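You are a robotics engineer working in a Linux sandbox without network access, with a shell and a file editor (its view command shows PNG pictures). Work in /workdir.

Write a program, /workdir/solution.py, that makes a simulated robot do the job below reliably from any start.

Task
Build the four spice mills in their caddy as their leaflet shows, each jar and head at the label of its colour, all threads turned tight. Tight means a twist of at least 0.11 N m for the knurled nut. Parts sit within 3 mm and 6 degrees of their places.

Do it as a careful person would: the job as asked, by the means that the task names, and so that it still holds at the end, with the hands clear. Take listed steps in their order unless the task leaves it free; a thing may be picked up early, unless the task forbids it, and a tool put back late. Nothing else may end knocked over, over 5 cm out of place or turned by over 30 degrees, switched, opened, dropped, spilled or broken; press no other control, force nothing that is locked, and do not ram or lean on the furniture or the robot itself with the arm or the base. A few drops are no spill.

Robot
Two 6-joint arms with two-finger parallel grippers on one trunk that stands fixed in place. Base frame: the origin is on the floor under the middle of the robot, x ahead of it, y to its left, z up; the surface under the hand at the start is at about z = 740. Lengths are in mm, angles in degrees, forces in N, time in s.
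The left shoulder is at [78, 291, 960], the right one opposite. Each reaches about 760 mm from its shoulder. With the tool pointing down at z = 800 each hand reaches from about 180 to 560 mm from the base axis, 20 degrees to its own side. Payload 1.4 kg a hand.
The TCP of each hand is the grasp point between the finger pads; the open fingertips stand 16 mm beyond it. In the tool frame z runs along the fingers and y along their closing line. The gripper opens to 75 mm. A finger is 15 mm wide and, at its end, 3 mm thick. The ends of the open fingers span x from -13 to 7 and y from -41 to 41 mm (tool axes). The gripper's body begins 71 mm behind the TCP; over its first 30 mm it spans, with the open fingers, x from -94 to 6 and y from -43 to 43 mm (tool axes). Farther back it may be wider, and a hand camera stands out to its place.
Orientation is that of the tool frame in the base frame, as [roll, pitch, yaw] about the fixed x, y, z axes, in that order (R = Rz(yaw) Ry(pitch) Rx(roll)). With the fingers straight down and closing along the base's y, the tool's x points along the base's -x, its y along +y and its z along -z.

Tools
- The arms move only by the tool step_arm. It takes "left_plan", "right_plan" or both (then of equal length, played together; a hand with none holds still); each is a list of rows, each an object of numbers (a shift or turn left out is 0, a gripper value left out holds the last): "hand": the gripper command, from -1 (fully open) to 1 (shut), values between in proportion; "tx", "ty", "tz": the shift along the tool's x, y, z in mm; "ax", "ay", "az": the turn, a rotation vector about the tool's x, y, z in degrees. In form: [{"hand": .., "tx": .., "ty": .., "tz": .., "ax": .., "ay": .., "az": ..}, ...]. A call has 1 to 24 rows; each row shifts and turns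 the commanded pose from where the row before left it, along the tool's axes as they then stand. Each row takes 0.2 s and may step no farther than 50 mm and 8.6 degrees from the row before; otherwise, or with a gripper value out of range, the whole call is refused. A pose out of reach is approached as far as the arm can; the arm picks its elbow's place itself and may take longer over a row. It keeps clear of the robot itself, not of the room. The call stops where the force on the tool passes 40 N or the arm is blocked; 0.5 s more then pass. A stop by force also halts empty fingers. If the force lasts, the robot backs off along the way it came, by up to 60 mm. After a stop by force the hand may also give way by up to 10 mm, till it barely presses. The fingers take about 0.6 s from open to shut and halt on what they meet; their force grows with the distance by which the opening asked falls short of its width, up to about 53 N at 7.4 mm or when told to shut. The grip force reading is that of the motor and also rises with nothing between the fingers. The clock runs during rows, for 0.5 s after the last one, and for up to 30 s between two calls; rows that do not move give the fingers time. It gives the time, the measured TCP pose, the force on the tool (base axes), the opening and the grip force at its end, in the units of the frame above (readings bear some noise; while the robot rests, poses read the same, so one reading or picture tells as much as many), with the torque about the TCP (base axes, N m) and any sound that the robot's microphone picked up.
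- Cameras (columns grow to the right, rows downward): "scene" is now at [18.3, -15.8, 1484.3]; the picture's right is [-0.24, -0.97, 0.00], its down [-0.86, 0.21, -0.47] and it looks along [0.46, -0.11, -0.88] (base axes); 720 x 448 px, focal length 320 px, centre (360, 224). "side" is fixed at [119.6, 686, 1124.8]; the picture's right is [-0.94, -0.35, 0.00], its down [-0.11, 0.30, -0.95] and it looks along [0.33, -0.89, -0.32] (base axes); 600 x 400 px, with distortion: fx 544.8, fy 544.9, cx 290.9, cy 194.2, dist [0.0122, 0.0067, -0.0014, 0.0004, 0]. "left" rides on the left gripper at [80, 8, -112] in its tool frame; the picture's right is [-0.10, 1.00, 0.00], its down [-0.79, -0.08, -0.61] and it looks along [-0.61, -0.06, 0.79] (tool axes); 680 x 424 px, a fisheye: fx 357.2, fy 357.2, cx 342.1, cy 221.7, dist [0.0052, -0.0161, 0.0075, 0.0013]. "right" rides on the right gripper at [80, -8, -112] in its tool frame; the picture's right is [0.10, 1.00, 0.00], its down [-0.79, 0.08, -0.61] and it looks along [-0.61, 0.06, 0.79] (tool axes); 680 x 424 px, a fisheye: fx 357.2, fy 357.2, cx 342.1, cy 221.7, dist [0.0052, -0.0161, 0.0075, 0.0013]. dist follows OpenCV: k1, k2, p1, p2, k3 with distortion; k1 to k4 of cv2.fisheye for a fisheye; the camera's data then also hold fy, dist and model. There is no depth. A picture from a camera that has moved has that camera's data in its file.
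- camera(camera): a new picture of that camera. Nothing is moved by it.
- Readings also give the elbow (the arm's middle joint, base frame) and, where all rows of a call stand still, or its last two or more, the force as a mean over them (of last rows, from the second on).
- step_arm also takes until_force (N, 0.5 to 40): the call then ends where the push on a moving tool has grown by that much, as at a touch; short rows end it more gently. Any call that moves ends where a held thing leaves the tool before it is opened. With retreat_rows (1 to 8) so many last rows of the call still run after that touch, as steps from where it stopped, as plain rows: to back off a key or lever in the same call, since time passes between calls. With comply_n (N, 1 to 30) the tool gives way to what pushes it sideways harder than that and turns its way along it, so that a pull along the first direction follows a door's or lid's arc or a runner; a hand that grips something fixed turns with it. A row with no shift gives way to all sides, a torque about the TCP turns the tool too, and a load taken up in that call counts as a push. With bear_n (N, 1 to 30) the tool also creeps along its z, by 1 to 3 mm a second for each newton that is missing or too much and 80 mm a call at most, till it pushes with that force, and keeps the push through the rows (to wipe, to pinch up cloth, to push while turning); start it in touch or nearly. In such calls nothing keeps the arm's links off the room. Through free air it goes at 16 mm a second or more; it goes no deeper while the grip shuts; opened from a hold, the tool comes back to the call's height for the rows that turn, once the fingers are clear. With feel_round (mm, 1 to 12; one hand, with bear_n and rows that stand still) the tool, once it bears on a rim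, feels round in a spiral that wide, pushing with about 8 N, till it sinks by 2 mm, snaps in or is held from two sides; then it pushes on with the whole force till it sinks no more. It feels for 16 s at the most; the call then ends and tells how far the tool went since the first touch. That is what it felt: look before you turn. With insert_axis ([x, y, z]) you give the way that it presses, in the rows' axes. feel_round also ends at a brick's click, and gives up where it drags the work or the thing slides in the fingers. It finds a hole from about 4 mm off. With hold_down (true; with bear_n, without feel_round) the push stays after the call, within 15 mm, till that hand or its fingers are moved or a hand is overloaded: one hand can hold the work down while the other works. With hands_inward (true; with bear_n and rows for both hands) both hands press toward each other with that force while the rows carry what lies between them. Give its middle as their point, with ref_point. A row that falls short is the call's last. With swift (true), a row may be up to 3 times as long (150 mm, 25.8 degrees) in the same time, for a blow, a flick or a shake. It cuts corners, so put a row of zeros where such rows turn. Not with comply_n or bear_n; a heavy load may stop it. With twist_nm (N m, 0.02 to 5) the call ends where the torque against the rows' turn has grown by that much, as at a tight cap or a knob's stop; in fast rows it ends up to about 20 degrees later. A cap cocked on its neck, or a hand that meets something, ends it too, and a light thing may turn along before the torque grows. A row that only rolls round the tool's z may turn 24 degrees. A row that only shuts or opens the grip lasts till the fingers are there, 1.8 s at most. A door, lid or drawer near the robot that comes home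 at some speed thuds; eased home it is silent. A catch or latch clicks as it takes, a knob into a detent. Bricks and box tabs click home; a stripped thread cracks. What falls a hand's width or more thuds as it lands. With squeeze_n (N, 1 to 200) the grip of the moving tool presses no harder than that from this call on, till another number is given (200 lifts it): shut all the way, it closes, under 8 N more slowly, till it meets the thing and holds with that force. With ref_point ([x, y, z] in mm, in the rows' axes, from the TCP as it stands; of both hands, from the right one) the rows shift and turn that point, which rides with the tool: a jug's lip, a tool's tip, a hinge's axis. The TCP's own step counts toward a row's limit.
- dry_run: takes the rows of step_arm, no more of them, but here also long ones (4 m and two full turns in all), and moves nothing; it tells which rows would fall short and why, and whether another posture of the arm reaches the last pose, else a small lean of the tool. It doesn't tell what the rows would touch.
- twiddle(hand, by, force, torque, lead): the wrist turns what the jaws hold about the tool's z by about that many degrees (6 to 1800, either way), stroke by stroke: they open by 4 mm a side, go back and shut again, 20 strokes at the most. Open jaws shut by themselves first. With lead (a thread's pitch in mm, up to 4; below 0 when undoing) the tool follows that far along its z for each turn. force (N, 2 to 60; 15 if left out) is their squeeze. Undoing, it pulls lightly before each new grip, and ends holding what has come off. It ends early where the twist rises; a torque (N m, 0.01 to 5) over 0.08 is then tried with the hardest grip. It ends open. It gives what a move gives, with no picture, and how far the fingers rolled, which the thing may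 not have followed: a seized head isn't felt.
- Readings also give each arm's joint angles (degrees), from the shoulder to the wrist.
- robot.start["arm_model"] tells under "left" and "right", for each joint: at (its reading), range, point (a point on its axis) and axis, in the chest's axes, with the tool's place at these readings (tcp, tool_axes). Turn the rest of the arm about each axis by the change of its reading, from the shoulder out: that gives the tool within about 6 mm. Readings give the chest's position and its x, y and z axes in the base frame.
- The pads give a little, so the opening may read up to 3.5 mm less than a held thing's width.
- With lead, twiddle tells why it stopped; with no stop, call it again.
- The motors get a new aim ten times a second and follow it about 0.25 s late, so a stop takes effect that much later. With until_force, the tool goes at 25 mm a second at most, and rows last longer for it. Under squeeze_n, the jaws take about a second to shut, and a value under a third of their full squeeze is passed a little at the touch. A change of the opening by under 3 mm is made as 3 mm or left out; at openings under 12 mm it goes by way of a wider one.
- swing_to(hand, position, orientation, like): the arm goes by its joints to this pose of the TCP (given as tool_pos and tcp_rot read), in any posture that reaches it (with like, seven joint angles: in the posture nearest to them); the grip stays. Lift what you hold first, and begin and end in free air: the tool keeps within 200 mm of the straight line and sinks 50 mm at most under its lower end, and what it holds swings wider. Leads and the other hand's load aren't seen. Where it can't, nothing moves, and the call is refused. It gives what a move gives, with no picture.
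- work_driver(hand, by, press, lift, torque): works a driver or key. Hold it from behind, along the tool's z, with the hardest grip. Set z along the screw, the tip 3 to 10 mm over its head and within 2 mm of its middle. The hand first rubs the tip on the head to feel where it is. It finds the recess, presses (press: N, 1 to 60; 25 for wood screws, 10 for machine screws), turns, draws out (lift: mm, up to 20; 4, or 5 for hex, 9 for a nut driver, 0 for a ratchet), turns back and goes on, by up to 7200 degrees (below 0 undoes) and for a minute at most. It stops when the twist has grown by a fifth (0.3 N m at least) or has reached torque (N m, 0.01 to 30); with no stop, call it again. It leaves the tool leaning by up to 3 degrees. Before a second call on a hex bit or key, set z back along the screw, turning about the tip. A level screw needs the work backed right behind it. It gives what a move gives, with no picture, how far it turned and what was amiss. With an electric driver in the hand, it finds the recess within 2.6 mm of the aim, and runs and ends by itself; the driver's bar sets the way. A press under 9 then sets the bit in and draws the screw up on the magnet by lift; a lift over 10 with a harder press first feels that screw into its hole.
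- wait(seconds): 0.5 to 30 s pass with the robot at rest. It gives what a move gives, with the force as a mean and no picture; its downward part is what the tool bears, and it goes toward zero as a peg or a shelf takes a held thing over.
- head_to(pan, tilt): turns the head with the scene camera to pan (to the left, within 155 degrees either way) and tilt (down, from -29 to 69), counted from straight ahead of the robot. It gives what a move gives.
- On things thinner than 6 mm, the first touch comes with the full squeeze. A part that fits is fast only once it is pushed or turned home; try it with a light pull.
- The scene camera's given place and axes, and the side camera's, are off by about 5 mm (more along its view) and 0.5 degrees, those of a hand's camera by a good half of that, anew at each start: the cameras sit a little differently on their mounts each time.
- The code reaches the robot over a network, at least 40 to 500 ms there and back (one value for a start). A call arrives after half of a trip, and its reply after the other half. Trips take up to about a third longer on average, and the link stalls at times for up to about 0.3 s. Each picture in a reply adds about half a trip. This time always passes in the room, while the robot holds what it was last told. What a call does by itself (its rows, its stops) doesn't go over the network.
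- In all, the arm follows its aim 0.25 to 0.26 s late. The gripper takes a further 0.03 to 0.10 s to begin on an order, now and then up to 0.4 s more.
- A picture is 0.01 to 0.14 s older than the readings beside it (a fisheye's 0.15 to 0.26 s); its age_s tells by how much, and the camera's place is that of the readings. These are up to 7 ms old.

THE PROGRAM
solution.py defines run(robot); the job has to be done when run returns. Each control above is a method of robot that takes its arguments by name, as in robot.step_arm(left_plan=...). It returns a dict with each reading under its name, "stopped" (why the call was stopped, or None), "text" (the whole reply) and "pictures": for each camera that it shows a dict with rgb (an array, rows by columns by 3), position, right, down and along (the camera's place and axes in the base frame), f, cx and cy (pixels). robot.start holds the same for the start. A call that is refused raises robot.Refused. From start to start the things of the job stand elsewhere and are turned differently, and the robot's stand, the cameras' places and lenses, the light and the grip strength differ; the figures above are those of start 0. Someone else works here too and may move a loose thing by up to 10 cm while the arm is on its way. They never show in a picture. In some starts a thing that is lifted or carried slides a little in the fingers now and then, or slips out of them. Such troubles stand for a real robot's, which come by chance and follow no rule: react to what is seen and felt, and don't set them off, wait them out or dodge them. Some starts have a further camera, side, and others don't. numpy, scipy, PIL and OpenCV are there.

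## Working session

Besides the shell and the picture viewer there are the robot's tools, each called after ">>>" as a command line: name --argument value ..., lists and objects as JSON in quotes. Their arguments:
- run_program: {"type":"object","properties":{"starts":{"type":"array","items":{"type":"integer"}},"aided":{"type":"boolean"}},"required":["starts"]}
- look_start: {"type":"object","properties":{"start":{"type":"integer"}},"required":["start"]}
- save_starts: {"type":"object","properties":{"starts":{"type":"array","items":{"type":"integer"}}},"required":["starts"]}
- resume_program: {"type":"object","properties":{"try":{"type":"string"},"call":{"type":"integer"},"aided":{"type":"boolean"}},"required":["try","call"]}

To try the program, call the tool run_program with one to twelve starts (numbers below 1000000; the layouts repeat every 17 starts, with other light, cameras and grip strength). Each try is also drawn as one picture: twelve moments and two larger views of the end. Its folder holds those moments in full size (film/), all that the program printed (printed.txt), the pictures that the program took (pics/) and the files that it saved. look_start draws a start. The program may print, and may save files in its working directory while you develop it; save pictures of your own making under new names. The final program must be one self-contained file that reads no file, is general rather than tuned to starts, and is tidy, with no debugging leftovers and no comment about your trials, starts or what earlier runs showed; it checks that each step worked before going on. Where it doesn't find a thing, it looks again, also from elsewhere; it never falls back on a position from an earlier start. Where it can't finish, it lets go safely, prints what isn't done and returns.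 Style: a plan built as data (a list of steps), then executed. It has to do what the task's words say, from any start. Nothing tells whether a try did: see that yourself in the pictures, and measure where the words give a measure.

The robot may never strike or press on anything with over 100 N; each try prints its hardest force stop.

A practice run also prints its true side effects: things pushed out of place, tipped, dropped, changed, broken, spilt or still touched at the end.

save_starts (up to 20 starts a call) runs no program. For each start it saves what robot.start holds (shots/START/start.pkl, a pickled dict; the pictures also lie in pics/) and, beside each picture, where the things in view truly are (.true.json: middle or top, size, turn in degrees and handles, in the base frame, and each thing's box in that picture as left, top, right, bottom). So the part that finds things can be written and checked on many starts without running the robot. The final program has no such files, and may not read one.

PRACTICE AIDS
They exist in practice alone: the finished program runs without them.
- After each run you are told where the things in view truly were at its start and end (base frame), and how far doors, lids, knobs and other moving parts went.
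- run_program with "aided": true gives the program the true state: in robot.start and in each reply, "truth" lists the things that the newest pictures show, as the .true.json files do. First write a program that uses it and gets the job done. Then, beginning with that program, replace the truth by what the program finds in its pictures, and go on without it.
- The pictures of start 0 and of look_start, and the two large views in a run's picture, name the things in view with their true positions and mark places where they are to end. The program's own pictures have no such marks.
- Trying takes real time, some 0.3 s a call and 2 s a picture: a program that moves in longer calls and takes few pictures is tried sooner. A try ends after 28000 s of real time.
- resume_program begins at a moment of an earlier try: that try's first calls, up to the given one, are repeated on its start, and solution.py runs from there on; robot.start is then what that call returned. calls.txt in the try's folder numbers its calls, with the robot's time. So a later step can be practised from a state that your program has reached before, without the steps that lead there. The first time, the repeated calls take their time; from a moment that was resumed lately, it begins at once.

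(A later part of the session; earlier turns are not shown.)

```bash
cd /workdir && cat src/30_calib.py src/40_shapes.py src/45_find.py
```

```text
# ---------------------------------------------------------------- calibration

def matched_rays(views):
    """Rays (camera axes) of features that two views share, with the numbers of the two views."""
    finder = cv2.SIFT_create(1200, contrastThreshold=0.02, enable_precise_upscale=True)
    features = []
    for view in views:
        points, codes = finder.detectAndCompute(cv2.cvtColor(view.rgb, cv2.COLOR_RGB2GRAY), view.clear())
        features.append((view.bearings([p.pt for p in points]), np.sqrt(codes / codes.sum(1, keepdims=True))))
    pairs, rays = [], []
    for i, (rays_i, codes_i) in enumerate(features):
        for j, (rays_j, codes_j) in enumerate(features[:i]):
            likeness = codes_i @ codes_j.T
            every, best = np.arange(len(codes_i)), likeness.argmax(1)
            top, mutual = likeness[every, best], likeness.argmax(0)[best] == every
            likeness[every, best] = 0
            ratio = (1 - top) / (1.001 - likeness.max(1))
            kept = [k for k in np.argsort(ratio)[:150] if ratio[k] < 0.55 and mutual[k]]
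            if len(kept) >= 12:
                pairs += [(i, j)] * len(kept)
                rays += [(rays_i[k], rays_j[best[k]]) for k in kept]
    return np.array(pairs), np.array(rays)


def calibrate(arms, views):
    """Fit each arm's joint offsets, camera mount and base so that the rays of shared features meet; gives where."""
    pairs, rays = matched_rays(views)
    if len(pairs) < 500:
        raise Trouble("the hand cameras see too little to calibrate the arms")
    doubts = [2 * DEG] * 6 + [3.0] * 3 + [0.3 * DEG] * 3 + [8.0] * 3 + [0.4 * DEG] * 2
    size = len(doubts)
    first = {side: size * k for k, side in enumerate(arms)}
    shared = size * len(arms)
    spread = np.r_[np.tile(doubts, len(arms)), np.tile([0.3] * 3 + [0.06 * DEG] * 3, len(views))]
    mounts = {side: arm.mount for side, arm in arms.items()}

    def camera(view, values):
        arm, (place, axes) = arms[view.side], mounts[view.side]
        arm.offsets = values[:6].copy()
        arm.mount = place + values[6:9], turn(values[9:12]) @ axes
        arm.chain.tilt = turn(np.r_[values[15:17], 0])
        arm.chain.shift = arm.chain.points[1] - arm.chain.tilt @ arm.chain.points[1] + values[12:15]
        view.tcp, view.tool = arm.chain.pose(view.joints + arm.offsets)
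        return view.tcp + view.tool @ arm.mount[0], view.tool @ arm.mount[1]

    def miss(base, a, b):
        across_a, across_b = np.cross(base, a), np.cross(base, b)
        return 357 * (across_a * b).sum(1) / np.sqrt((across_a ** 2 + across_b ** 2).sum(1) + 1e-9)

    x = np.zeros(len(spread))
    nudges = np.diag([0.01] * 3 + [1e-5] * 3)
    for scale in (30, 20, 12, 8, 5, 3, 2, 1.5, 1, 0.8, 0.6, 0.6, 0.6, 0.6, 0.6, 0.6):
        link = np.zeros((len(views), 6, len(x)))
        for k, view in enumerate(views):
            at, own = first[view.side], slice(shared + 6 * k, shared + 6 * k + 6)
            nudged = [camera(view, x[at:at + size] + step) for step in np.eye(size) * 1e-5]
            place, axes = camera(view, x[at:at + size])
            for n, (place2, axes2) in enumerate(nudged):
                link[k, :, at + n] = np.r_[place2 - place, turn_of(axes2 @ axes.T)] / 1e-5
            link[k, :, own] = np.eye(6) * (scale < 3)
            view.place, view.axes = place + x[own][:3], turn(x[own][3:]) @ axes
        places, axes = np.array([v.place for v in views]), np.array([v.axes for v in views])
        a, b = np.einsum("nkij,nkj->kni", axes[pairs], rays)
        base = places[pairs[:, 1]] - places[pairs[:, 0]]
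        error = miss(base, a, b)
        slopes = [(miss(base - n[:3], a + np.cross(n[3:], a), b) - error) / n.sum() for n in nudges]
        slopes += [(miss(base + n[:3], a, b + np.cross(n[3:], b)) - error) / n.sum() for n in nudges]
        normal = np.cross(a, b)
        reach = (np.cross(base, b) * normal).sum(1) / (normal ** 2).sum(1)
        height = places[pairs[:, 0], 2] + reach * a[:, 2]
        weight = ((reach > 80) & (reach < 1200) & (height > 600)) / (1 + (error / scale) ** 2) / scale
        slopes = np.array(slopes).T * weight[:, None]
        columns = (6 * pairs[:, :, None] + np.arange(6)).ravel()
        design = sparse.csr_matrix((slopes.ravel(), columns, 12 * np.arange(len(pairs) + 1)), (len(pairs), 6 * len(views)))
        link = link.reshape(-1, len(x))
        curvature = link.T @ ((design.T @ design) @ link) + np.diag(spread ** -2.0)
        x -= np.linalg.solve(curvature, link.T @ (design.T @ (error * weight)) + x / spread ** 2)
    agreeing = np.mean(np.abs(error) < 1)
    DEV.update(x=x, agreeing=agreeing, pairs=pairs, error=error, points=places[pairs[:, 0]] + reach[:, None] * a, cov=np.linalg.inv(curvature))  #DEV
    sides = np.array([view.side for view in views])[pairs]
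    across = np.mean(np.abs(error[sides[:, 0] != sides[:, 1]]) < 1)
    note('calibration', round(agreeing, 2), round(across, 2), np.degrees(x[:6]), np.degrees(x[17:23]), x[34:].reshape(-1, 6)[:, :3].std(0))  #DEV
    if min(agreeing, across) < 0.25:
        raise Trouble("the arms could not be calibrated")
    return (places[pairs[:, 0]] + reach[:, None] * a)[np.abs(error) < 0.5]


# ---------------------------------------------------------------- outlines

def circle(radius, height, count=48):
    angle = (np.arange(count) + 0.5) * 2 * np.pi / count
    outward = np.stack([np.cos(angle), np.sin(angle), 0 * angle], -1)
    return radius * outward + height * UP, outward


def rim(radius, height, facing=0, count=48):
    """A level circle: all of it, or the part of an outer (1) or inner (-1) wall's foot that faces the eye."""
    points, outward = circle(radius, height, count)

    def edge(eye):
        seen = facing * (unit(eye - points) * outward).sum(1) > (0.12 if facing else -1)
        return points[seen], np.cross(UP, outward)[seen]
    return edge


def flanks(foot, top, count=8):
    """The two side contours of a cone from foot to top, each given as radius and height."""
    share = (np.arange(count)[:, None] + 0.5) / count
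    radius, height = ((1 - share) * foot + share * top).T
    slope = (top[0] - foot[0]) / (top[1] - foot[1])

    def edge(eye):
        cosine = (foot[0] + slope * (eye[2] - foot[1])) / (np.hypot(eye[0], eye[1]) + 1e-9)
        if abs(cosine) > 0.9:
            return np.zeros((2, 0, 3))
        angle = np.arctan2(eye[1], eye[0]) + np.repeat([1, -1], count) * np.arccos(cosine)
        outward = np.stack([np.cos(angle), np.sin(angle), 0 * angle], -1)
        return np.tile(radius, 2)[:, None] * outward + np.tile(height, 2)[:, None] * UP, unit(slope * outward + UP)
    return edge


def line(start, end, normal=UP, count=8):
    """A straight edge of a face; it shows where the face does."""
    start, end = np.array(start, float), np.array(end, float)
    points = start + (np.arange(count)[:, None] + 0.5) / count * (end - start)

    def edge(eye):
        seen = unit(eye - points) @ normal > 0.15
        return points[seen], np.tile(unit(end - start), (seen.sum(), 1))
    return edge


def shifted(edge, shift):
    def moved(eye):
        points, tangents = edge(eye - shift)
        return points + shift, tangents
    return moved


def outline(edges, eye):
    points, tangents = zip(*(edge(eye) for edge in edges))
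    return np.concatenate(points), np.concatenate(tangents)


def edge_field(rgb, blur=0.8, reach=2.5, floor=0.035):
    """Strength and doubled direction of the edges at each pixel, freed of their contrast."""
    image = cv2.GaussianBlur(np.sqrt(rgb.astype(np.float32) + 4), (0, 0), blur)
    across, down = (cv2.Scharr(image, -1, *order, scale=1 / 32) for order in ((1, 0), (0, 1)))
    level = cv2.GaussianBlur((across ** 2 + down ** 2).sum(2), (0, 0), reach) + 3 * floor ** 2
    return np.dstack([(across ** 2 - down ** 2).sum(2), 2 * (across * down).sum(2)]) / level[..., None]


def sample(image, pixels):
    pixels = pixels.astype(np.float32)
    return cv2.remap(image, pixels[..., 0], pixels[..., 1], cv2.INTER_LINEAR)


class Match:
    """How well a thing's outline lies on the edges of some views, for poses near a given one."""

    def __init__(self, edges, views, place, axes=np.eye(3), hidden=None):
        self.terms, self.count = [], 0
        for view in views:
            points, tangents = outline(edges, (view.place - place) @ axes)
            if not len(points):
                continue
            world = place + points @ axes.T
            pixels = view.project(world)
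            along = view.project(world + 0.1 * tangents @ axes.T) - pixels
            seen = view.shows(pixels) & (np.linalg.norm(along, axis=1) > 0.01)
            if hidden is not None:
                seen &= ~hidden(view, world)
            if seen.sum() > min(0.25 * len(points), 30):
                x, y = unit(along[seen]).T
                self.terms.append((view, points[seen], np.stack([y * y - x * x, -2 * x * y], -1)))
                self.count += seen.sum()

    def each(self, places, axes):
        """Support of each point in each view, for a list of poses."""
        for view, points, direction in self.terms:
            world = places[:, None] + points @ np.swapaxes(axes, -1, -2)
            yield np.maximum((sample(view.edges(), view.project(world)) * direction).sum(-1), -0.3)

    def __call__(self, places, axes):
        return sum((support.sum(1) for support in self.each(places, axes)), np.zeros(len(places))) / max(self.count, 1)


# ---------------------------------------------------------------- the things of the job

TABLE = 740.0
AREA = (200, 800, -620, 380)
FLOOR, RIM = 12.0, 29.0
POCKETS = 78.0 * np.array([1.5, 0.5, -0.5, -1.5])
LABELS = -40.0
QUARTERS = about_z(np.arange(4) * np.pi / 2)
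COLOURS = {"blue": (40, 80, 160), "red": (165, 45, 45), "black": (50, 50, 50), "green": (50, 125, 65)}


def rectangle(x, y, half_x, half_y, height):
    corners = [(x + a * half_x, y + b * half_y, height) for a, b in ((1, 1), (-1, 1), (-1, -1), (1, -1))]
    return [line(corners[k - 1], corners[k], count=5) for k in range(4)]


def pocket_wall(y, axes):
    """The top edges of a pocket's wall, each where it stands out against what lies behind."""
    return [line(axes @ (x, -24, RIM) + (0, y, 0), axes @ (x, 24, RIM) + (0, y, 0), axes @ unit(np.array([side, 0, 0.3])), 6)
            for x, side in ((24.7, 1), (29.5, -1))]


def jar_face(axes):
    edges = [((x, -18, z), (x, 18, z)) for x, z in ((22.5, 1.5), (21.3, 6.8), (22.6, 34.6), (22.6, 52.1))]
    edges += [((22.6, y, 35), (22.6, y, 52)) for y in (-18, 18)] + [((21, y, 8), (21, y, 64)) for y in (-21, 21)]
    return [line(axes @ start, axes @ end, axes[:, 0], 6) for start, end in edges]


COLLAR = [rim(18.8, 91.3), rim(16.3, 91.3), rim(18.8, 79, 1), flanks((18.8, 79), (18.8, 91), 4), flanks((2.7, 96), (2.7, 118))]
GLASS = [edge for axes in QUARTERS for edge in jar_face(axes)]
OUTLINES = {
    "jar": COLLAR + GLASS,
    "ring": [rim(15.2, 17), rim(11.2, 17), rim(15.2, 0, 1), flanks((15.2, 0), (15.2, 17), 5)],
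    "cone": [rim(7.3, 26, count=24), rim(3.2, 26, count=16), rim(9.8, 0, 1, 32),
             flanks((9.9, 0), (7.8, 15), 5), flanks((7.3, 16), (7.3, 26), 4)],
    "head": [rim(21.8, 30, 1, 40), rim(22.6, 28.9, 1, 40), rim(22.55, 29.5, -1, 64), rim(3, 30, count=16),
             rim(22.55, 0, 1, 64), flanks((22.6, 0), (22.6, 28))],
    "nut": [rim(7.6, 14, count=32), rim(11, 10.5, count=32), rim(11, 0, 1, 32), flanks((11, 0), (11, 10.5), 3)],
    "caddy": [edge for y in POCKETS for axes in QUARTERS for edge in pocket_wall(y, axes)]
    + [edge for y in POCKETS for edge in rectangle(LABELS, y, 7.8, 30.8, FLOOR)],
}
HOLES = [shifted(rim(1.6, 30, count=8), 16.9 * outward) for outward in about_z(np.arange(12) * 30 * DEG)[:, 0]]
# Solids: middle and half of the length, half width, rounding, bottom, top.
SOLIDS = {
    "jar": [(0, 21, 21, 1.5, 0, 77), (0, 0, 0, 18.8, 77, 91.3), (0, 0, 0, 2.7, 91, 119.5)],
    "ring": [(0, 0, 0, 15.2, 0, 17)],
    "cone": [(0, 0, 0, 9.8, 0, 5), (0, 0, 0, 8.3, 5, 15), (0, 0, 0, 7.3, 15, 26)],
    "head": [(0, 0, 0, 22.6, 0, 30)],
    "nut": [(0, 0, 0, 11, 0, 10.5), (0, 0, 0, 8.5, 10, 14)],
    "caddy": [(0, 29.5, 146.5, 0, 0, RIM), (-8, 43, 156, 0, 0, FLOOR)],
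    "leaflet": [(77, 80, 215, 0, -100, 310)],
    "bench": [(0, 150, 500, 0, -300, 0)],
}
TOPS = {"jar": (91.3, [18.8, 16.3]), "head": (30, [22.5]), "ring": (17, [15.2, 11.2]), "cone": (26, [7.3, 3.2]), "nut": (12.5, [7.6, 11])}


class Thing:
    """A thing of a kind, with the place of its foot's middle, its axes and the things that it stands on."""

    colour, supports = None, ()

    def __init__(self, kind, place, axes=np.eye(3), score=0.0):
        self.kind, self.place, self.axes, self.score = kind, np.array(place, float), axes, score

    def __str__(self):
        return f"{self.colour} {self.kind}" if self.colour else self.kind

    @property
    def yaw(self):
        return np.arctan2(self.axes[1, 0], self.axes[0, 0])

    def distance(self, points):
        x, y, z = np.moveaxis((points - self.place) @ self.axes, -1, 0)
        nearest = np.inf
        for middle, half_x, half_y, rounding, bottom, top in SOLIDS[self.kind]:
            a, b = np.abs(x - middle) - half_x, np.abs(y) - half_y
            aside = np.hypot(np.maximum(a, 0), np.maximum(b, 0)) + np.minimum(np.maximum(a, b), 0) - rounding
            nearest = np.minimum(nearest, np.maximum(aside, np.maximum(bottom - z, z - top)))
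        return nearest

    def hull(self):
        """Points on its surface."""
        outward = circle(1, 0, 12)[1]
        return np.concatenate([outward * (rounding + 1.3 * half) + height * UP
                               for _, half, _, rounding, bottom, top in SOLIDS[self.kind] for height in (bottom, top)])

    def balls(self):
        return np.pad(self.place + self.hull() @ self.axes.T, ((0, 0), (0, 1)))


def covered_by(things):
    """A test of which points these things hide from a view."""
    def hidden(view, points):
        probes = points + np.geomspace(1.5, 220, 26)[:, None, None] * unit(view.place - points)
        probes = np.where(np.linalg.norm(probes - points, axis=-1, keepdims=True) < np.linalg.norm(view.place - points[0]), probes, view.place)
        return np.any([(thing.distance(probes) < -1.0).any(0) for thing in things] + [np.zeros(len(points), bool)], 0)
    return hidden


def nearby(views, place, reach=430):
    return [view for view in views if np.linalg.norm(view.place - place) < reach]


def refine(thing, views, sideways=3.0, upward=0.0, edges=None, hidden=None):
    """Move and turn a standing thing to where its outline fits several views best."""
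    edges = edges or OUTLINES[thing.kind]
    turning = {"jar": 3.0, "caddy": 1.0}.get(thing.kind, 0.0) * DEG * (edges is not COLLAR)
    for reach, rise, step in ((sideways, upward, 1.0), (0.75, min(upward, 0.75), 0.25)):
        match = Match(edges, views, thing.place, thing.axes, hidden)
        places = thing.place + lattice(span(reach, step), span(reach, step), span(rise, step))
        thing.place = places[match(places, thing.axes).argmax()]
        axes = about_z(span(1, 0.1) * turning) @ thing.axes
        scores = match(np.tile(thing.place, (len(axes), 1)), axes)
        thing.axes, thing.score = axes[scores.argmax()], scores.max()
    thing.seen = len(match.terms)
    return thing


def fit(thing, view, doubts, reach=4.0, hidden=None, frame=np.eye(3)):
    """The thing at that pose, near its present one, which fits a close view best.

    `doubts` tell how well its place (mm) and its turn (degrees) along the axes of `frame` are known.
    """
    edges = OUTLINES[thing.kind]
    doubts = np.array(doubts) * [1, 1, 1, DEG, DEG, DEG] + 1e-9
    middle, own = SOLIDS[thing.kind][0][5] / 2 * UP, thing.axes

    def poses(changes):
        axes = turn(changes[:, 3:] @ frame.T) @ own
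        return thing.place + changes[:, :3] @ frame.T + (own - axes) @ middle, axes

    def shifts(half, step):
        return np.pad(lattice(span(half, step), span(half, step)) @ np.linalg.svd(sight[None])[2][1:], ((0, 0), (0, 3)))

    sight = unit((view.place - thing.place) @ frame)
    changes = shifts(reach, 0.4)
    mean = changes[Match(edges, [view], thing.place, own, hidden)(*poses(changes)).argmax()]
    if thing.kind == "head":
        edges, changes, trials = edges + HOLES, mean + shifts(1.2, 0.3), []
        for own in thing.axes @ about_z(np.arange(0, 30, 1.5) * DEG):
            scores = Match(edges, [view], thing.place, own, hidden)(*poses(changes))
            trials.append((scores.max(), own, changes[scores.argmax()]))
        _, own, mean = max(trials, key=lambda trial: trial[0])
    mean[:3] -= sight * (mean[:3] @ (sight / doubts[:3] ** 2)) / (sight @ (sight / doubts[:3] ** 2))
    place, axes = poses(mean[None])
    match = Match(edges, [view], place[0], axes[0], hidden)
    spread, chance = np.diag(np.minimum(doubts, [0.7] * 3 + [4 * DEG] * 3) ** 2), np.random.default_rng(0)
    for _ in range(14):
        changes = mean + chance.standard_normal((240, 6)) @ np.linalg.cholesky(spread + np.diag((0.01 * doubts) ** 2)).T
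        merit = 8 * match(*poses(changes)) - 2 * np.log1p((changes / doubts) ** 2 / 4).sum(1)
        best = changes[np.argsort(-merit)[:30]]
        mean, spread = best.mean(0), 0.3 * spread + 0.7 * (best - mean).T @ (best - mean) / len(best)
    place, axes = poses(mean[None])
    return Thing(thing.kind, place[0], axes[0], match(place, axes)[0])


def fit_slid(held, view):
    """A held thing that may have slid or swung between the fingers, at the pose that fits the hand's view best."""
    trials = []
    for swing in span(32, 4) * DEG:
        rot = turn(swing * view.tool[:, 1])
        place, axes = view.tcp + rot @ (held.place - view.tcp), rot @ held.axes
        places = place + lattice(span(10, 0.7), [0], span(14, 0.7)) @ view.tool.T
        scores = Match(OUTLINES[held.kind], [view], place, axes)(places, axes)
        trials.append(Thing(held.kind, places[scores.argmax()], axes, scores.max()))
    return fit(max(trials, key=lambda trial: trial.score), view, (1.5, 0.4, 1.5, 0.4, 3, 0), 1.0, frame=view.tool)


def jar_axes(jar, views):
    turns = about_z(np.arange(-45, 45, 2.0) * DEG)
    return turns[np.argmax([Match(GLASS, views, jar.place, axes)(jar.place[None], axes)[0] for axes in turns])]


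def level_cells(area, cell, height):
    return np.dstack(np.meshgrid(np.arange(*area[:2], cell), np.arange(*area[2:], cell), [height], indexing="ij"))


def level_field(views, height, area, cell):
    """The edges of all views, laid on one level and averaged."""
    cells, total, count = level_cells(area, cell, height), 0, 0
    for view in views:
        pixels = view.project(cells)
        near = np.linalg.norm(cells - view.place, axis=-1) < 450
        seen = cv2.erode((view.shows(pixels) & near).astype(np.uint8), np.ones((5, 5)))
        total, count = total + edge_field(sample(view.rgb, pixels), 0.8, 3.0, 0.05) * seen[..., None], count + seen
    return cells, total / (count[..., None] + 2.0).astype(np.float32)


def correlate(field, points, tangents, cell):
    """Support, at each cell, of level edges about that cell."""
    half = int(np.abs(points[:, :2]).max() / cell) + 4
    kernel = np.zeros((2 * half + 1, 2 * half + 1, 2), np.float32)
    y, x = tangents[:, :2].T
    np.add.at(kernel, tuple((points[:, :2] / cell + half).round().astype(int).T), np.stack([y * y - x * x, -2 * x * y], -1))
    kernel = cv2.GaussianBlur(kernel, (0, 0), 0.7) / len(points)
    return sum(cv2.filter2D(field[..., k], -1, kernel[..., k], borderType=cv2.BORDER_CONSTANT) for k in (0, 1))


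def candidates(kind, views, known=(), screens=(), area=AREA, count=10, upward=0.0, cell=1.25):
    """The likeliest standing things of a kind, the best first; known things and other screens may hide them."""
    height, radii = TOPS[kind]
    cells, field = level_field(views, TABLE + height, area, cell)
    support = correlate(field, *outline([rim(radius, 0, count=120) for radius in radii], UP), cell)
    peaks = np.argwhere(support == ndimage.maximum_filter(support, 15))
    found = []
    for row, column in peaks[np.argsort(-support[tuple(peaks.T)])]:
        thing = Thing(kind, cells[row, column] - height * UP)
        if len(found) == count or any(other.distance(thing.place + 5 * UP) < 0.6 * max(radii) for other in [*known, *found]):
            continue
        near = nearby(views, thing.place)
        hidden = covered_by([other for other in [*known, *screens] if 0 < other.distance(thing.place + 5 * UP) < 220])
        if kind == "jar":
            thing.axes = jar_axes(refine(thing, near, 3, upward, COLLAR), near)
        found.append(refine(thing, near, 3, upward, hidden=hidden))
    return sorted(found, key=lambda thing: -thing.score)


def find_caddy(views, upward=8.0, cell=1.5):
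    found = []
    for height in span(upward, 4):
        cells, field = level_field(views, TABLE + height + RIM, AREA, cell)
        points, tangents = outline(OUTLINES["caddy"], 1000 * UP)
        rims = points[:, 2] > 20
        for axes in about_z(span(45, 1.5) * DEG):
            support = correlate(field, points[rims] @ axes.T, tangents[rims] @ axes.T, cell)
            found.append(Thing("caddy", cells.reshape(-1, 3)[support.argmax()] - RIM * UP, axes, support.max()))
    caddy = max(found, key=lambda thing: thing.score)
    return refine(caddy, nearby(views, caddy.place), 7, 4 if upward else 0)


def colour_at(points, views, hidden):
    """The usual colour at some points, over the views that show them."""
    colours = [np.zeros((0, 3))]
    for view in views:
        pixels = view.project(points)
        colours.append(sample(view.rgb, pixels[None])[0][view.shows(pixels) & ~hidden(view, points)])
    return np.median(np.concatenate(colours), 0)


def name_colours(seen):
    """Share out the four colours' names among four colours seen."""
    def hue(rgb):
        logs = np.log(np.array(rgb, float) + 8)
        return logs - logs.mean(-1, keepdims=True)
    unlike = np.linalg.norm(hue(seen)[:, None] - 0.7 * hue(list(COLOURS.values())), axis=-1)
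    return [list(COLOURS)[k] for k in linear_sum_assignment(unlike ** 2)[1]]
```

```bash
cd /workdir && cat src/50_room.py src/55_plan.py src/60_job.py
```

```text
# ---------------------------------------------------------------- keeping clear

def hand_balls(width):
    """Centres (tool frame) and radii of balls that stand for the hand, its wrist and its camera."""
    slices = [(16.5, -11, 3), (4, -17, 7), (-12, -28, 11), (-30, -42, 18), (-50, -64, 26), (-62, -90, 27)]
    balls = [(x, side * (width / 2 + y), z, 0) for z, back, thickness in slices
             for x in np.linspace(back, 6, 3) for y in (0, thickness) for side in (1, -1)]
    balls += [(x, y, -68, 2) for x in np.linspace(-92, 4, 5) for y in np.linspace(-40, 40, 5)]
    balls += [(-44, 0, -110, 42), (-44, 0, -166, 48), (15, 0, -122, 12), (45, 0, -122, 12), (84, 0, -118, 24)]
    return np.array(balls, float)


class Room:
    """What stands on and round the table, and the grips that have failed there in the present step."""

    CELL = 5.0

    def __init__(self):
        self.things = [Thing("bench", (15, 0, 872))]
        self.free = None
        self.failed = []

    def without(self, *things):
        return [thing for thing in self.things if thing not in things]

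    def parts(self, kind):
        return [thing for thing in self.things if thing.kind == kind]

    def map_table(self, views):
        """Note how far each spot of the table lies from anything that is not bare table or a known thing."""
        cells = level_cells(AREA, self.CELL, TABLE)
        apart = np.min([thing.distance(cells + 5 * UP) for thing in self.things if thing.kind in TOPS], 0)
        votes, count = 0, 0
        for view in views:
            pixels = view.project(cells)
            seen = view.shows(pixels)
            logs = np.log(sample(cv2.blur(view.rgb, (3, 3)), pixels) + 8.0)
            tint, bare = logs[..., 2] - logs[..., 0], seen & (apart > 8) & (apart < 20)
            if bare.sum() > 30:
                usual = np.median(tint[bare])
                votes, count = votes + (seen & (np.abs(tint - usual) < max(0.5 * abs(usual), 0.08))), count + seen
        known = np.min([thing.distance(cells + 5 * UP) for thing in self.things], 0) < 12
        self.free = ndimage.distance_transform_edt((votes > 0.35 * count) | known) * self.CELL

    def bare_round(self, points):
        cells = (points[..., :2] - [AREA[0], AREA[2]]) / self.CELL
        return ndimage.map_coordinates(self.free, np.moveaxis(cells, -1, 0), order=1, mode="nearest")

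    def gap(self, tcp, rot, balls, things=None):
        """The least room (mm) that balls in the tool's frame have, at each of several poses."""
        points = tcp[..., None, :] + balls[:, :3] @ np.swapaxes(rot, -1, -2)
        room = points[..., 2] - TABLE + 4
        low, high = points.reshape(-1, 3).min(0), points.reshape(-1, 3).max(0)
        for thing in self.things if things is None else things:
            if thing.kind not in TOPS or np.linalg.norm(np.clip(thing.place, low, high)[:2] - thing.place[:2]) < 90:
                room = np.minimum(room, thing.distance(points))
        return (room - balls[:, 3]).min(-1)

    def crowding(self, tcp, rot, balls):
        """How far (mm) low parts of the hand come into the unknown things on the table."""
        points = tcp[..., None, :] + balls[:, :3] @ np.swapaxes(rot, -1, -2)
        depth = np.minimum(TABLE + 30 - points[..., 2], 8 - self.bare_round(points)) + balls[:, 3]
        return np.clip(depth.max(-1), 0, 10)


def find_leaflet(points, caddy):
    """The upright plane of features behind the caddy."""
    local = (points - caddy.place) @ caddy.axes
    local = local[(np.abs(local - [170, 0, 180]) < [140, 220, 130]).all(1)]
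    terms, weights = np.c_[np.ones(len(local)), local[:, 1:]], np.ones(len(local))
    if len(local) < 100:
        return []
    for scale in (30, 10, 5, 3, 2, 2):
        plane = np.linalg.lstsq(terms * weights[:, None], local[:, 0] * weights, rcond=None)[0]
        weights = 1 / (1 + ((local[:, 0] - terms @ plane) / scale) ** 2)
    normal = unit(np.r_[1, -plane[1:]])
    level = unit(np.cross(UP, normal))
    return [Thing("leaflet", caddy.place + caddy.axes @ [plane[0], 0, 0], caddy.axes @ np.array([normal, level, np.cross(normal, level)]).T)]


# ---------------------------------------------------------------- choosing grips

PAD = np.array([-1.0, 0.0, 11.0])
# The height of the fingertips over a thing's foot, its width there, the opening and the squeeze.
Hold = namedtuple("Hold", "height width opening squeeze")
GRIPS = {"jar": Hold(49, 44.7, 68, 30), "ring": Hold(8, 29.4, 46, 15), "cone": Hold(17.5, 14.3, 32, 25),
         "head": Hold(10, 44.7, 62, 18), "nut": Hold(2.5, 21.2, 38, 18)}
HOPELESS = 100.0
LEANS = np.arange(-15, 56, 5) * DEG
HEADINGS = span(135, 7.5) * DEG
RISES = np.array([0, 15, 30, 45, 65, 85, 105, 125, 150.0])


def grip_pose(kind, foot, rot):
    """Where the TCP stands when the tool, with these axes, holds a standing thing."""
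    lowest = np.maximum(-(rot @ ([4.5, 0, 16] - PAD))[..., 2], -(rot @ ([-10, 0, 16] - PAD))[..., 2])
    return foot + (GRIPS[kind].height + lowest)[..., None] * UP - rot @ PAD


def lane(tcp, rot, rise):
    """The way out of a working pose: straight up at first, then also back along the tool."""
    rise = np.asarray(rise)[..., None]
    return tcp + np.minimum(rise, 45) * UP + np.maximum(rise - 45, 0) * unit(UP - rot[..., 2])


def posture_cost(arm, q):
    low, high = arm.chain.limits.T + arm.offsets
    tight = np.minimum(np.minimum(q - low, high - q).min(-1), (q[..., 2] - arm.offsets[2] - STRAIGHT - 12 * DEG) / 2) / DEG
    return np.maximum(12 - tight, 0) / 8 + ((q[..., 4] / DEG - 90) / 45) ** 2 + (q[..., 5] / DEG / 90) ** 2


class Grip:
    """A way for an arm to hold a standing thing: the tool's axes, the length of its lane, and how far it can turn there."""

    def __init__(self, arm, lean, rot, rise, arc, cost):
        self.arm, self.lean, self.rot, self.rise, self.arc, self.cost = arm, lean, rot, rise, arc, cost

    def pose(self, thing, rise=0.0):
        return lane(grip_pose(thing.kind, thing.place, self.rot), self.rot, rise), self.rot


def free_arcs(room, arm, nut, rot, others):
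    """For each lean and heading, how far the tool can turn clockwise about a nut."""
    free = True
    for rise in (-4, 14):
        tcp = grip_pose("nut", nut.place + rise * UP, rot)
        free &= arm.reaches(arm.chain.solve(tcp, rot)) & (room.gap(tcp, rot, hand_balls(GRIPS["nut"].opening), others) > 6)
    free = free.reshape(len(LEANS), -1)
    arcs = np.zeros(free.shape)
    for k in range(1, len(HEADINGS)):
        arcs[:, k] = (arcs[:, k - 1] + HEADINGS[k] - HEADINGS[k - 1]) * (free[:, k] & free[:, k - 1])
    return np.minimum(arcs, 180 * DEG).ravel()


def grips_at(room, arm, thing, beside):
    """The best grip for each lean on a thing, among the things beside it; its supports may be touched."""
    headings = thing.yaw + span(180, 90) * DEG if thing.kind == "jar" else HEADINGS
    leans, headings = lattice(LEANS, headings).T
    rot = attitude(headings, leans)
    others = [other for other in beside if other not in thing.supports]
    screwed = thing.kind == "nut" and bool(thing.supports)
    arcs = free_arcs(room, arm, thing, rot, others) if screwed else np.full(len(rot), np.pi)
    tcp = lane(grip_pose(thing.kind, thing.place, rot)[:, None], rot[:, None], RISES)
    q = arm.chain.solve(tcp, np.broadcast_to(rot[:, None], tcp.shape + (3,)))
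    reached = arm.reaches(q)
    kept = reached[:, :4].all(1) & (arcs > 50 * DEG)
    if not kept.any():
        return {}
    leans, arcs, rot, tcp, q, reached = leans[kept], arcs[kept], rot[kept][:, None], tcp[kept], q[kept], reached[kept]
    sideways = np.abs(wrap(headings[kept] - thing.yaw)) > 45 * DEG
    balls = hand_balls(GRIPS[thing.kind].opening)
    carried = thing.place + tcp - tcp[:, :1], thing.axes, np.pad(thing.hull(), ((0, 0), (0, 1)))
    gap = room.gap(tcp, rot, balls, others)
    gap[:, 1:] = np.minimum(gap, room.gap(*carried, others))[:, 1:]
    spare = np.minimum(room.gap(tcp, rot, balls, [*beside, thing]), room.gap(*carried, beside))
    usable = np.cumprod(reached & (gap > 3), 1) * (RISES >= 45)
    end = np.argmax(usable * np.minimum(spare, 20), 1)
    every = np.arange(len(end))
    cost = (posture_cost(arm, q[:, 0]) + ((leans / DEG - 10) / 25) ** 2 + np.maximum(20 - spare[every, end], 0) / 4
            + np.maximum(10 - np.minimum.accumulate(gap, 1)[every, end], 0) / 3 + room.crowding(tcp[:, 0], rot[:, 0], balls) / 3
            + (np.pi - arcs) / (35 * DEG) + 5 * (sideways & (thing.kind == "jar") & bool(thing.supports)))
    for failed in room.failed:
        cost += 2 * (failed.arm is arm) * (np.linalg.norm(turn_of(rot[:, 0] @ failed.rot.T), axis=1) < 25 * DEG)
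    best = {}
    for k in np.argsort(cost):
        if usable[k, end[k]] and spare[k, end[k]] > 8:
            best.setdefault(leans[k], Grip(arm, leans[k], rot[k, 0], RISES[end[k]], arcs[k], cost[k]))
    return best


def grips_on(room, arms, thing, beside):
    return {(arm.side, lean): grip for arm in arms.values() for lean, grip in grips_at(room, arm, thing, beside).items()}


def least_cost(grips):
    return min((grip.cost for grip in grips.values()), default=HOPELESS)


def best_pair(takes, gives):
    """The cost and the two grips of the cheapest pair that has arm and lean in common."""
    pairs = [(takes[key].cost + gives[key].cost, takes[key], gives[key]) for key in takes if key in gives]
    return min(pairs, key=lambda pair: pair[0], default=(HOPELESS, None, None))


def free_spots(room, beside, radius, count=14):
    """Bare spots of the table, spread out, those near both arms first."""
    cells = level_cells(AREA, 10.0, TABLE).reshape(-1, 3)
    space = np.min([other.distance(cells + 5 * UP) for other in beside] + [room.bare_round(cells)], 0) - radius
    merit = np.hypot(cells[:, 0] - 330, cells[:, 1] + 50) - 4 * np.minimum(space, 40)
    spots = []
    for k in np.argsort(merit):
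        if space[k] > 15 and len(spots) < count and all(np.linalg.norm(cells[k] - spot) > 55 for spot in spots):
            spots.append(cells[k])
    return spots


def stops_for(room, arms, thing, beside):
    """The thing as it would stand on each bare spot, with the grips on it there."""
    for spot in free_spots(room, beside, np.linalg.norm(thing.hull()[:, :2], axis=1).max()):
        for yaw in span(30, 30) * DEG if thing.kind == "jar" else [0.0]:
            stop = Thing(thing.kind, spot, about_z(yaw))
            yield stop, grips_on(room, arms, stop, beside)


def plan_carry(room, arms, thing, goal):
    """The next leg on a thing's way to its goal: a grip to take it, a grip to give it and where it then stands.

    Where no one grip serves both ends well, the leg ends on a bare spot of the table.
    """
    beside = room.without(thing)
    takes, gives = grips_on(room, arms, thing, beside), grips_on(room, arms, goal, beside)
    legs = [(*best_pair(takes, gives), goal)]
    if legs[0][0] > least_cost(takes) + least_cost(gives) + 4:
        for stop, there in stops_for(room, arms, thing, beside):
            (first, take, put), (second, retake, _) = best_pair(takes, there), best_pair(there, gives)
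            if take and retake:
                legs.append((3 + first + second - 0.5 * (put.cost + retake.cost), take, put, stop))
    _, take, give, end = min(legs, key=lambda leg: leg[0])
    if take is None:
        raise Trouble(f"no arm can {'bring' if takes else 'take'} the {thing}")
    return take, give, end


# ---------------------------------------------------------------- moving about and looking

# Poses for the first look round: TCP, heading, lean and sway.
SURVEY = {
    "right": [(290, -460, 950, -10, -6, 0), (400, -470, 920, 25, 25, 6), (430, -350, 900, -30, 38, -5), (330, -330, 900, 45, 0, 5),
              (400, -260, 900, -55, 5, 0), (260, -200, 970, -15, -10, -8), (430, -180, 920, 5, 22, 8), (380, -120, 910, 70, 10, -6),
              (400, -60, 930, -40, 8, 0), (440, -20, 950, 15, 38, -6), (290, -30, 940, 45, -2, 8), (370, 70, 940, 10, 20, 0)],
    "left": [(280, 260, 970, -20, -8, 0), (420, 280, 940, -45, 15, 6), (450, 220, 950, 5, 38, -6), (370, 170, 930, 40, 5, 6),
             (260, 130, 960, -10, -6, -8), (430, 110, 930, -10, 20, 0), (380, 60, 930, -85, 8, -6), (450, 20, 940, -30, 40, 8),
             (370, 10, 930, 15, 14, 0), (290, -30, 940, -55, 4, 6), (380, -110, 925, -20, 30, -6)]}
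SURE = {"jar": 0.65, "head": 0.85, "ring": 0.85, "cone": 0.78, "nut": 0.78, "caddy": 0.8}
OVERHEAD = 134.0


class Hands:
    """Both arms in their room; one works while the other waits aside."""

    def __init__(self, robot):
        self.arms = {side: Arm(robot, side) for side in ("left", "right")}
        self.room = Room()
        self.busy = None
        self.load = None

    def bulk(self, width):
        return hand_balls(width) if self.load is None else np.r_[hand_balls(width), self.load.balls()]

    def travel(self, arm, tcp, rot, width=None):
        """Go to a pose in free air, drawing up over all that stands on the table."""
        if self.busy not in (None, arm):
            self.park()
        self.busy = arm
        ends, balls = (arm.links(), arm.joints_for(tcp, rot)), np.r_[self.bulk(arm.width), hand_balls(width or arm.width)]

        def drawn_up(q, share):
            high = q.copy()
            high[1:4] = 3 * DEG, 95 * DEG, min(q[1:4].sum() - 98 * DEG, arm.ranges()[1][3] - 6 * DEG)
            return q + share * (high - q)

        def poses(start, end):
            path = np.linspace(start, end, int(np.abs(end - start).max() / DEG / 2) + 2)
            return map(np.array, zip(*map(arm.chain.pose, path)))

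        shares = (0, 0.1, 0.2, 0.35, 0.5, 0.75, 1)
        leads = [{share: self.room.gap(*poses(q, drawn_up(q, share)), balls) for share in shares} for q in ends]
        ways = []
        for pair in sorted(itertools.product(shares, shares), key=sum):
            vias = [drawn_up(q, share) for q, share in zip(ends, pair)]
            between = list(poses(*vias))
            if self.room.gap(*between, balls, []).min() < OVERHEAD and sum(pair) < 2:
                continue
            gap = np.r_[leads[0][pair[0]], self.room.gap(*between, balls), leads[1][pair[1]][::-1]]
            steps = np.arange(len(gap))
            wanted = np.minimum(24, np.minimum(gap[0] + 1.5 * steps, gap[-1] + 1.5 * steps[::-1]) - 4)
            ways.append(((gap - wanted).min(), vias))
            DEV.setdefault('gaps', {})[ways[-1][0]] = gap  #DEV
            if ways[-1][0] > 0:
                break
        spare, vias = max(ways, key=lambda way: way[0])
        g = DEV.pop('gaps')[spare]; spare < 0 and note('TIGHT WAY', round(spare, 1), 'least', round(g.min(), 1), 'at', g.argmin(), 'of', len(g))  #DEV
        if spare < -14:
            raise Trouble(f"the {arm.side} arm has no free way")
        goals = [via for via, end in zip(vias, ends) if np.abs(via - end).max() > DEG]
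        arm.sweep(*goals, ends[1], hand=None if width is None else 1 - width / 37.5)

    def park(self):
        if self.busy is not None:
            self.travel(self.busy, *self.busy.aside)
            self.busy = None

    def look_at(self, place, unlike=(), distance=230, arms=None):
        """A new view of a place, from a clear line of sight and another side than some earlier views."""
        heading, lean, away = lattice(span(120, 15) * DEG, np.arange(-10, 51, 10) * DEG, distance + np.array([0, 50, 100, 160])).T
        rot = attitude(heading, lean)
        sight = rot @ [-np.sin(17 * DEG), 0, np.cos(17 * DEG)]
        eye = place - away[:, None] * sight
        tcp = eye - rot @ [80, 0, -112]
        probes = place - np.arange(20, 200, 12.0)[:, None, None] * sight
        blocking = [thing for thing in self.room.things if thing.distance(place) > 12 or thing.kind not in TOPS]
        cost = away / 100 + ((np.arccos(-sight[:, 2]) / DEG - 35) / 25) ** 2
        cost += np.clip(12 - np.min([thing.distance(probes).min(0) for thing in blocking], 0), 0, 20) / 5
        for view in unlike:
            cost += np.maximum(40 - np.arccos(np.clip(sight @ unit(place - view.place), -1, 1)) / DEG, 0) / 12
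        cost[self.room.gap(tcp, rot, hand_balls(75)) < 28] = np.inf
        choices = []
        for arm in arms or self.arms.values():
            q = arm.chain.solve(tcp, rot)
            total = np.where(arm.reaches(q), cost + 0.5 * posture_cost(arm, q) + 1.0 * (arm is not self.busy), np.inf)
            choices.append((total.min(), arm, total.argmin()))
        total, arm, k = min(choices, key=lambda choice: choice[0])
        if total == np.inf:
            return []
        self.travel(arm, tcp[k], rot[k], 75)
        return [arm.look()]

    def move_frame(self, rot, shift, views):
        """Turn and shift the frame in which the arms, some views and the things are told."""
        for arm in self.arms.values():
            arm.chain.tilt, arm.chain.shift = rot @ arm.chain.tilt, rot @ arm.chain.shift + shift
        for view in views:
            view.tcp, view.tool = rot @ view.tcp + shift, rot @ view.tool
            view.place, view.axes = rot @ view.place + shift, rot @ view.axes
        for thing in self.room.things[1:]:
            thing.place = rot @ thing.place + shift

    def look_round(self):
        views = []
        for arm in self.arms.values():
            arm.hold_still()
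            arm.sweep(arm.chain.solve(*arm.aside))
        for side, poses in SURVEY.items():
            arm = self.arms[side]
            for *tcp, heading, lean, sway in poses:
                arm.sweep(arm.chain.solve(np.array(tcp, float), attitude(heading * DEG, lean * DEG) @ turn([sway * DEG, 0, 0])))
                views.append(arm.look())
            arm.sweep(arm.chain.solve(*arm.aside))
        return views

    def take_stock(self, views, upward=0.0):
        """List the parts that the views show for sure; gives the doubtful ones that might make up the full count."""
        jars = self.room.parts("jar")
        self.room.things = [thing for thing in self.room.things if thing.kind not in TOPS]
        doubtful = []
        for kind in TOPS:
            found = candidates(kind, views, self.room.things, jars if kind == "jar" else (), upward=upward)
            sure = [thing for thing in found if thing.score > SURE[kind] and thing.seen > 1][:4]
            note(kind, [(t.place.round().tolist(), round(t.score, 2), t.seen) for t in found[:6]])  #DEV
            self.room.things += sure
            doubtful += [thing for thing in found if thing not in sure][:2 * (4 - len(sure))]
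        return doubtful

    def survey(self):
        """Calibrate the arms, level their frame on the table and find everything."""
        views = self.look_round()
        points = calibrate(self.arms, views)
        self.caddy = find_caddy(views)
        if self.caddy.score < SURE["caddy"]:
            raise Trouble("the caddy was not found")
        self.room.things += [self.caddy] + find_leaflet(points, self.caddy)
        self.move_frame(np.eye(3), (TABLE - self.caddy.place[2]) * UP, views)
        self.take_stock(views, upward=4)
        marks = np.array([thing.place for thing in self.room.things if thing.kind in ("caddy", "ring", "cone", "head")])
        middle = marks.mean(0)
        slope = np.linalg.lstsq(np.r_[marks[:, :2] - middle[:2], 100 * np.eye(2)], np.r_[marks[:, 2] - middle[2], 0, 0], rcond=None)[0]
        rot = turn([-slope[1], slope[0], 0])
        self.move_frame(rot, np.r_[middle[:2], TABLE] - rot @ middle, views)
        note('level', slope / DEG, middle, [round(t.place[2] - TABLE, 1) for t in self.room.things[1:]])  #DEV
        corners = [(-120, 330), (0, 330), (120, 290), (65, 100), (65, -100), (120, -290), (0, -330), (-120, -330)]
        for x, y in corners * 2:
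            place = self.caddy.place + self.caddy.axes @ [x, y, 10]
            good = [view for view in nearby(views, place, 330) if view.shows(view.project(place[None]))[0]
                    and not covered_by(self.room.things)(view, place[None])[0]]
            if len(good) < 3:
                views += self.look_at(place, good, 260)
        for _ in range(3):
            doubtful = self.take_stock(views)
            if not doubtful:
                break
            for thing in doubtful:
                views += self.look_at(thing.place, nearby(views, thing.place, 300))
        refine(self.caddy, nearby(views, self.caddy.place), 1, 1, hidden=covered_by(self.room.without(self.caddy)))
        self.room.map_table(views)
        self.name_things(views)
        return views

    def name_things(self, views):
        patch = lattice(span(1, 0.5), span(1, 0.5))
        spots = {"head": circle(10, 30, 12)[0],
                 "jar": np.concatenate([np.c_[np.full(25, 22.5), patch * [15, 7] + [0, 40.5]] @ axes for axes in QUARTERS])}
        for kind, points in spots.items():
            things = self.room.parts(kind)
            hidden = covered_by(self.room.things)
            seen = [colour_at(thing.place + points @ thing.axes.T, nearby(views, thing.place), hidden) for thing in things]
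            for thing, colour in zip(things, name_colours(seen)):
                thing.colour = colour
            note(kind, seen, [t.colour for t in things])  #DEV
        labels = [self.caddy.place + np.c_[patch * [6, 28] + [LABELS, y], np.full(25, FLOOR)] @ self.caddy.axes.T for y in POCKETS]
        seen = [colour_at(points, nearby(views, self.caddy.place), covered_by(self.room.things)) for points in labels]
        self.pockets = dict(zip(name_colours(seen), POCKETS))
        note('pockets', seen, self.pockets)  #DEV
```

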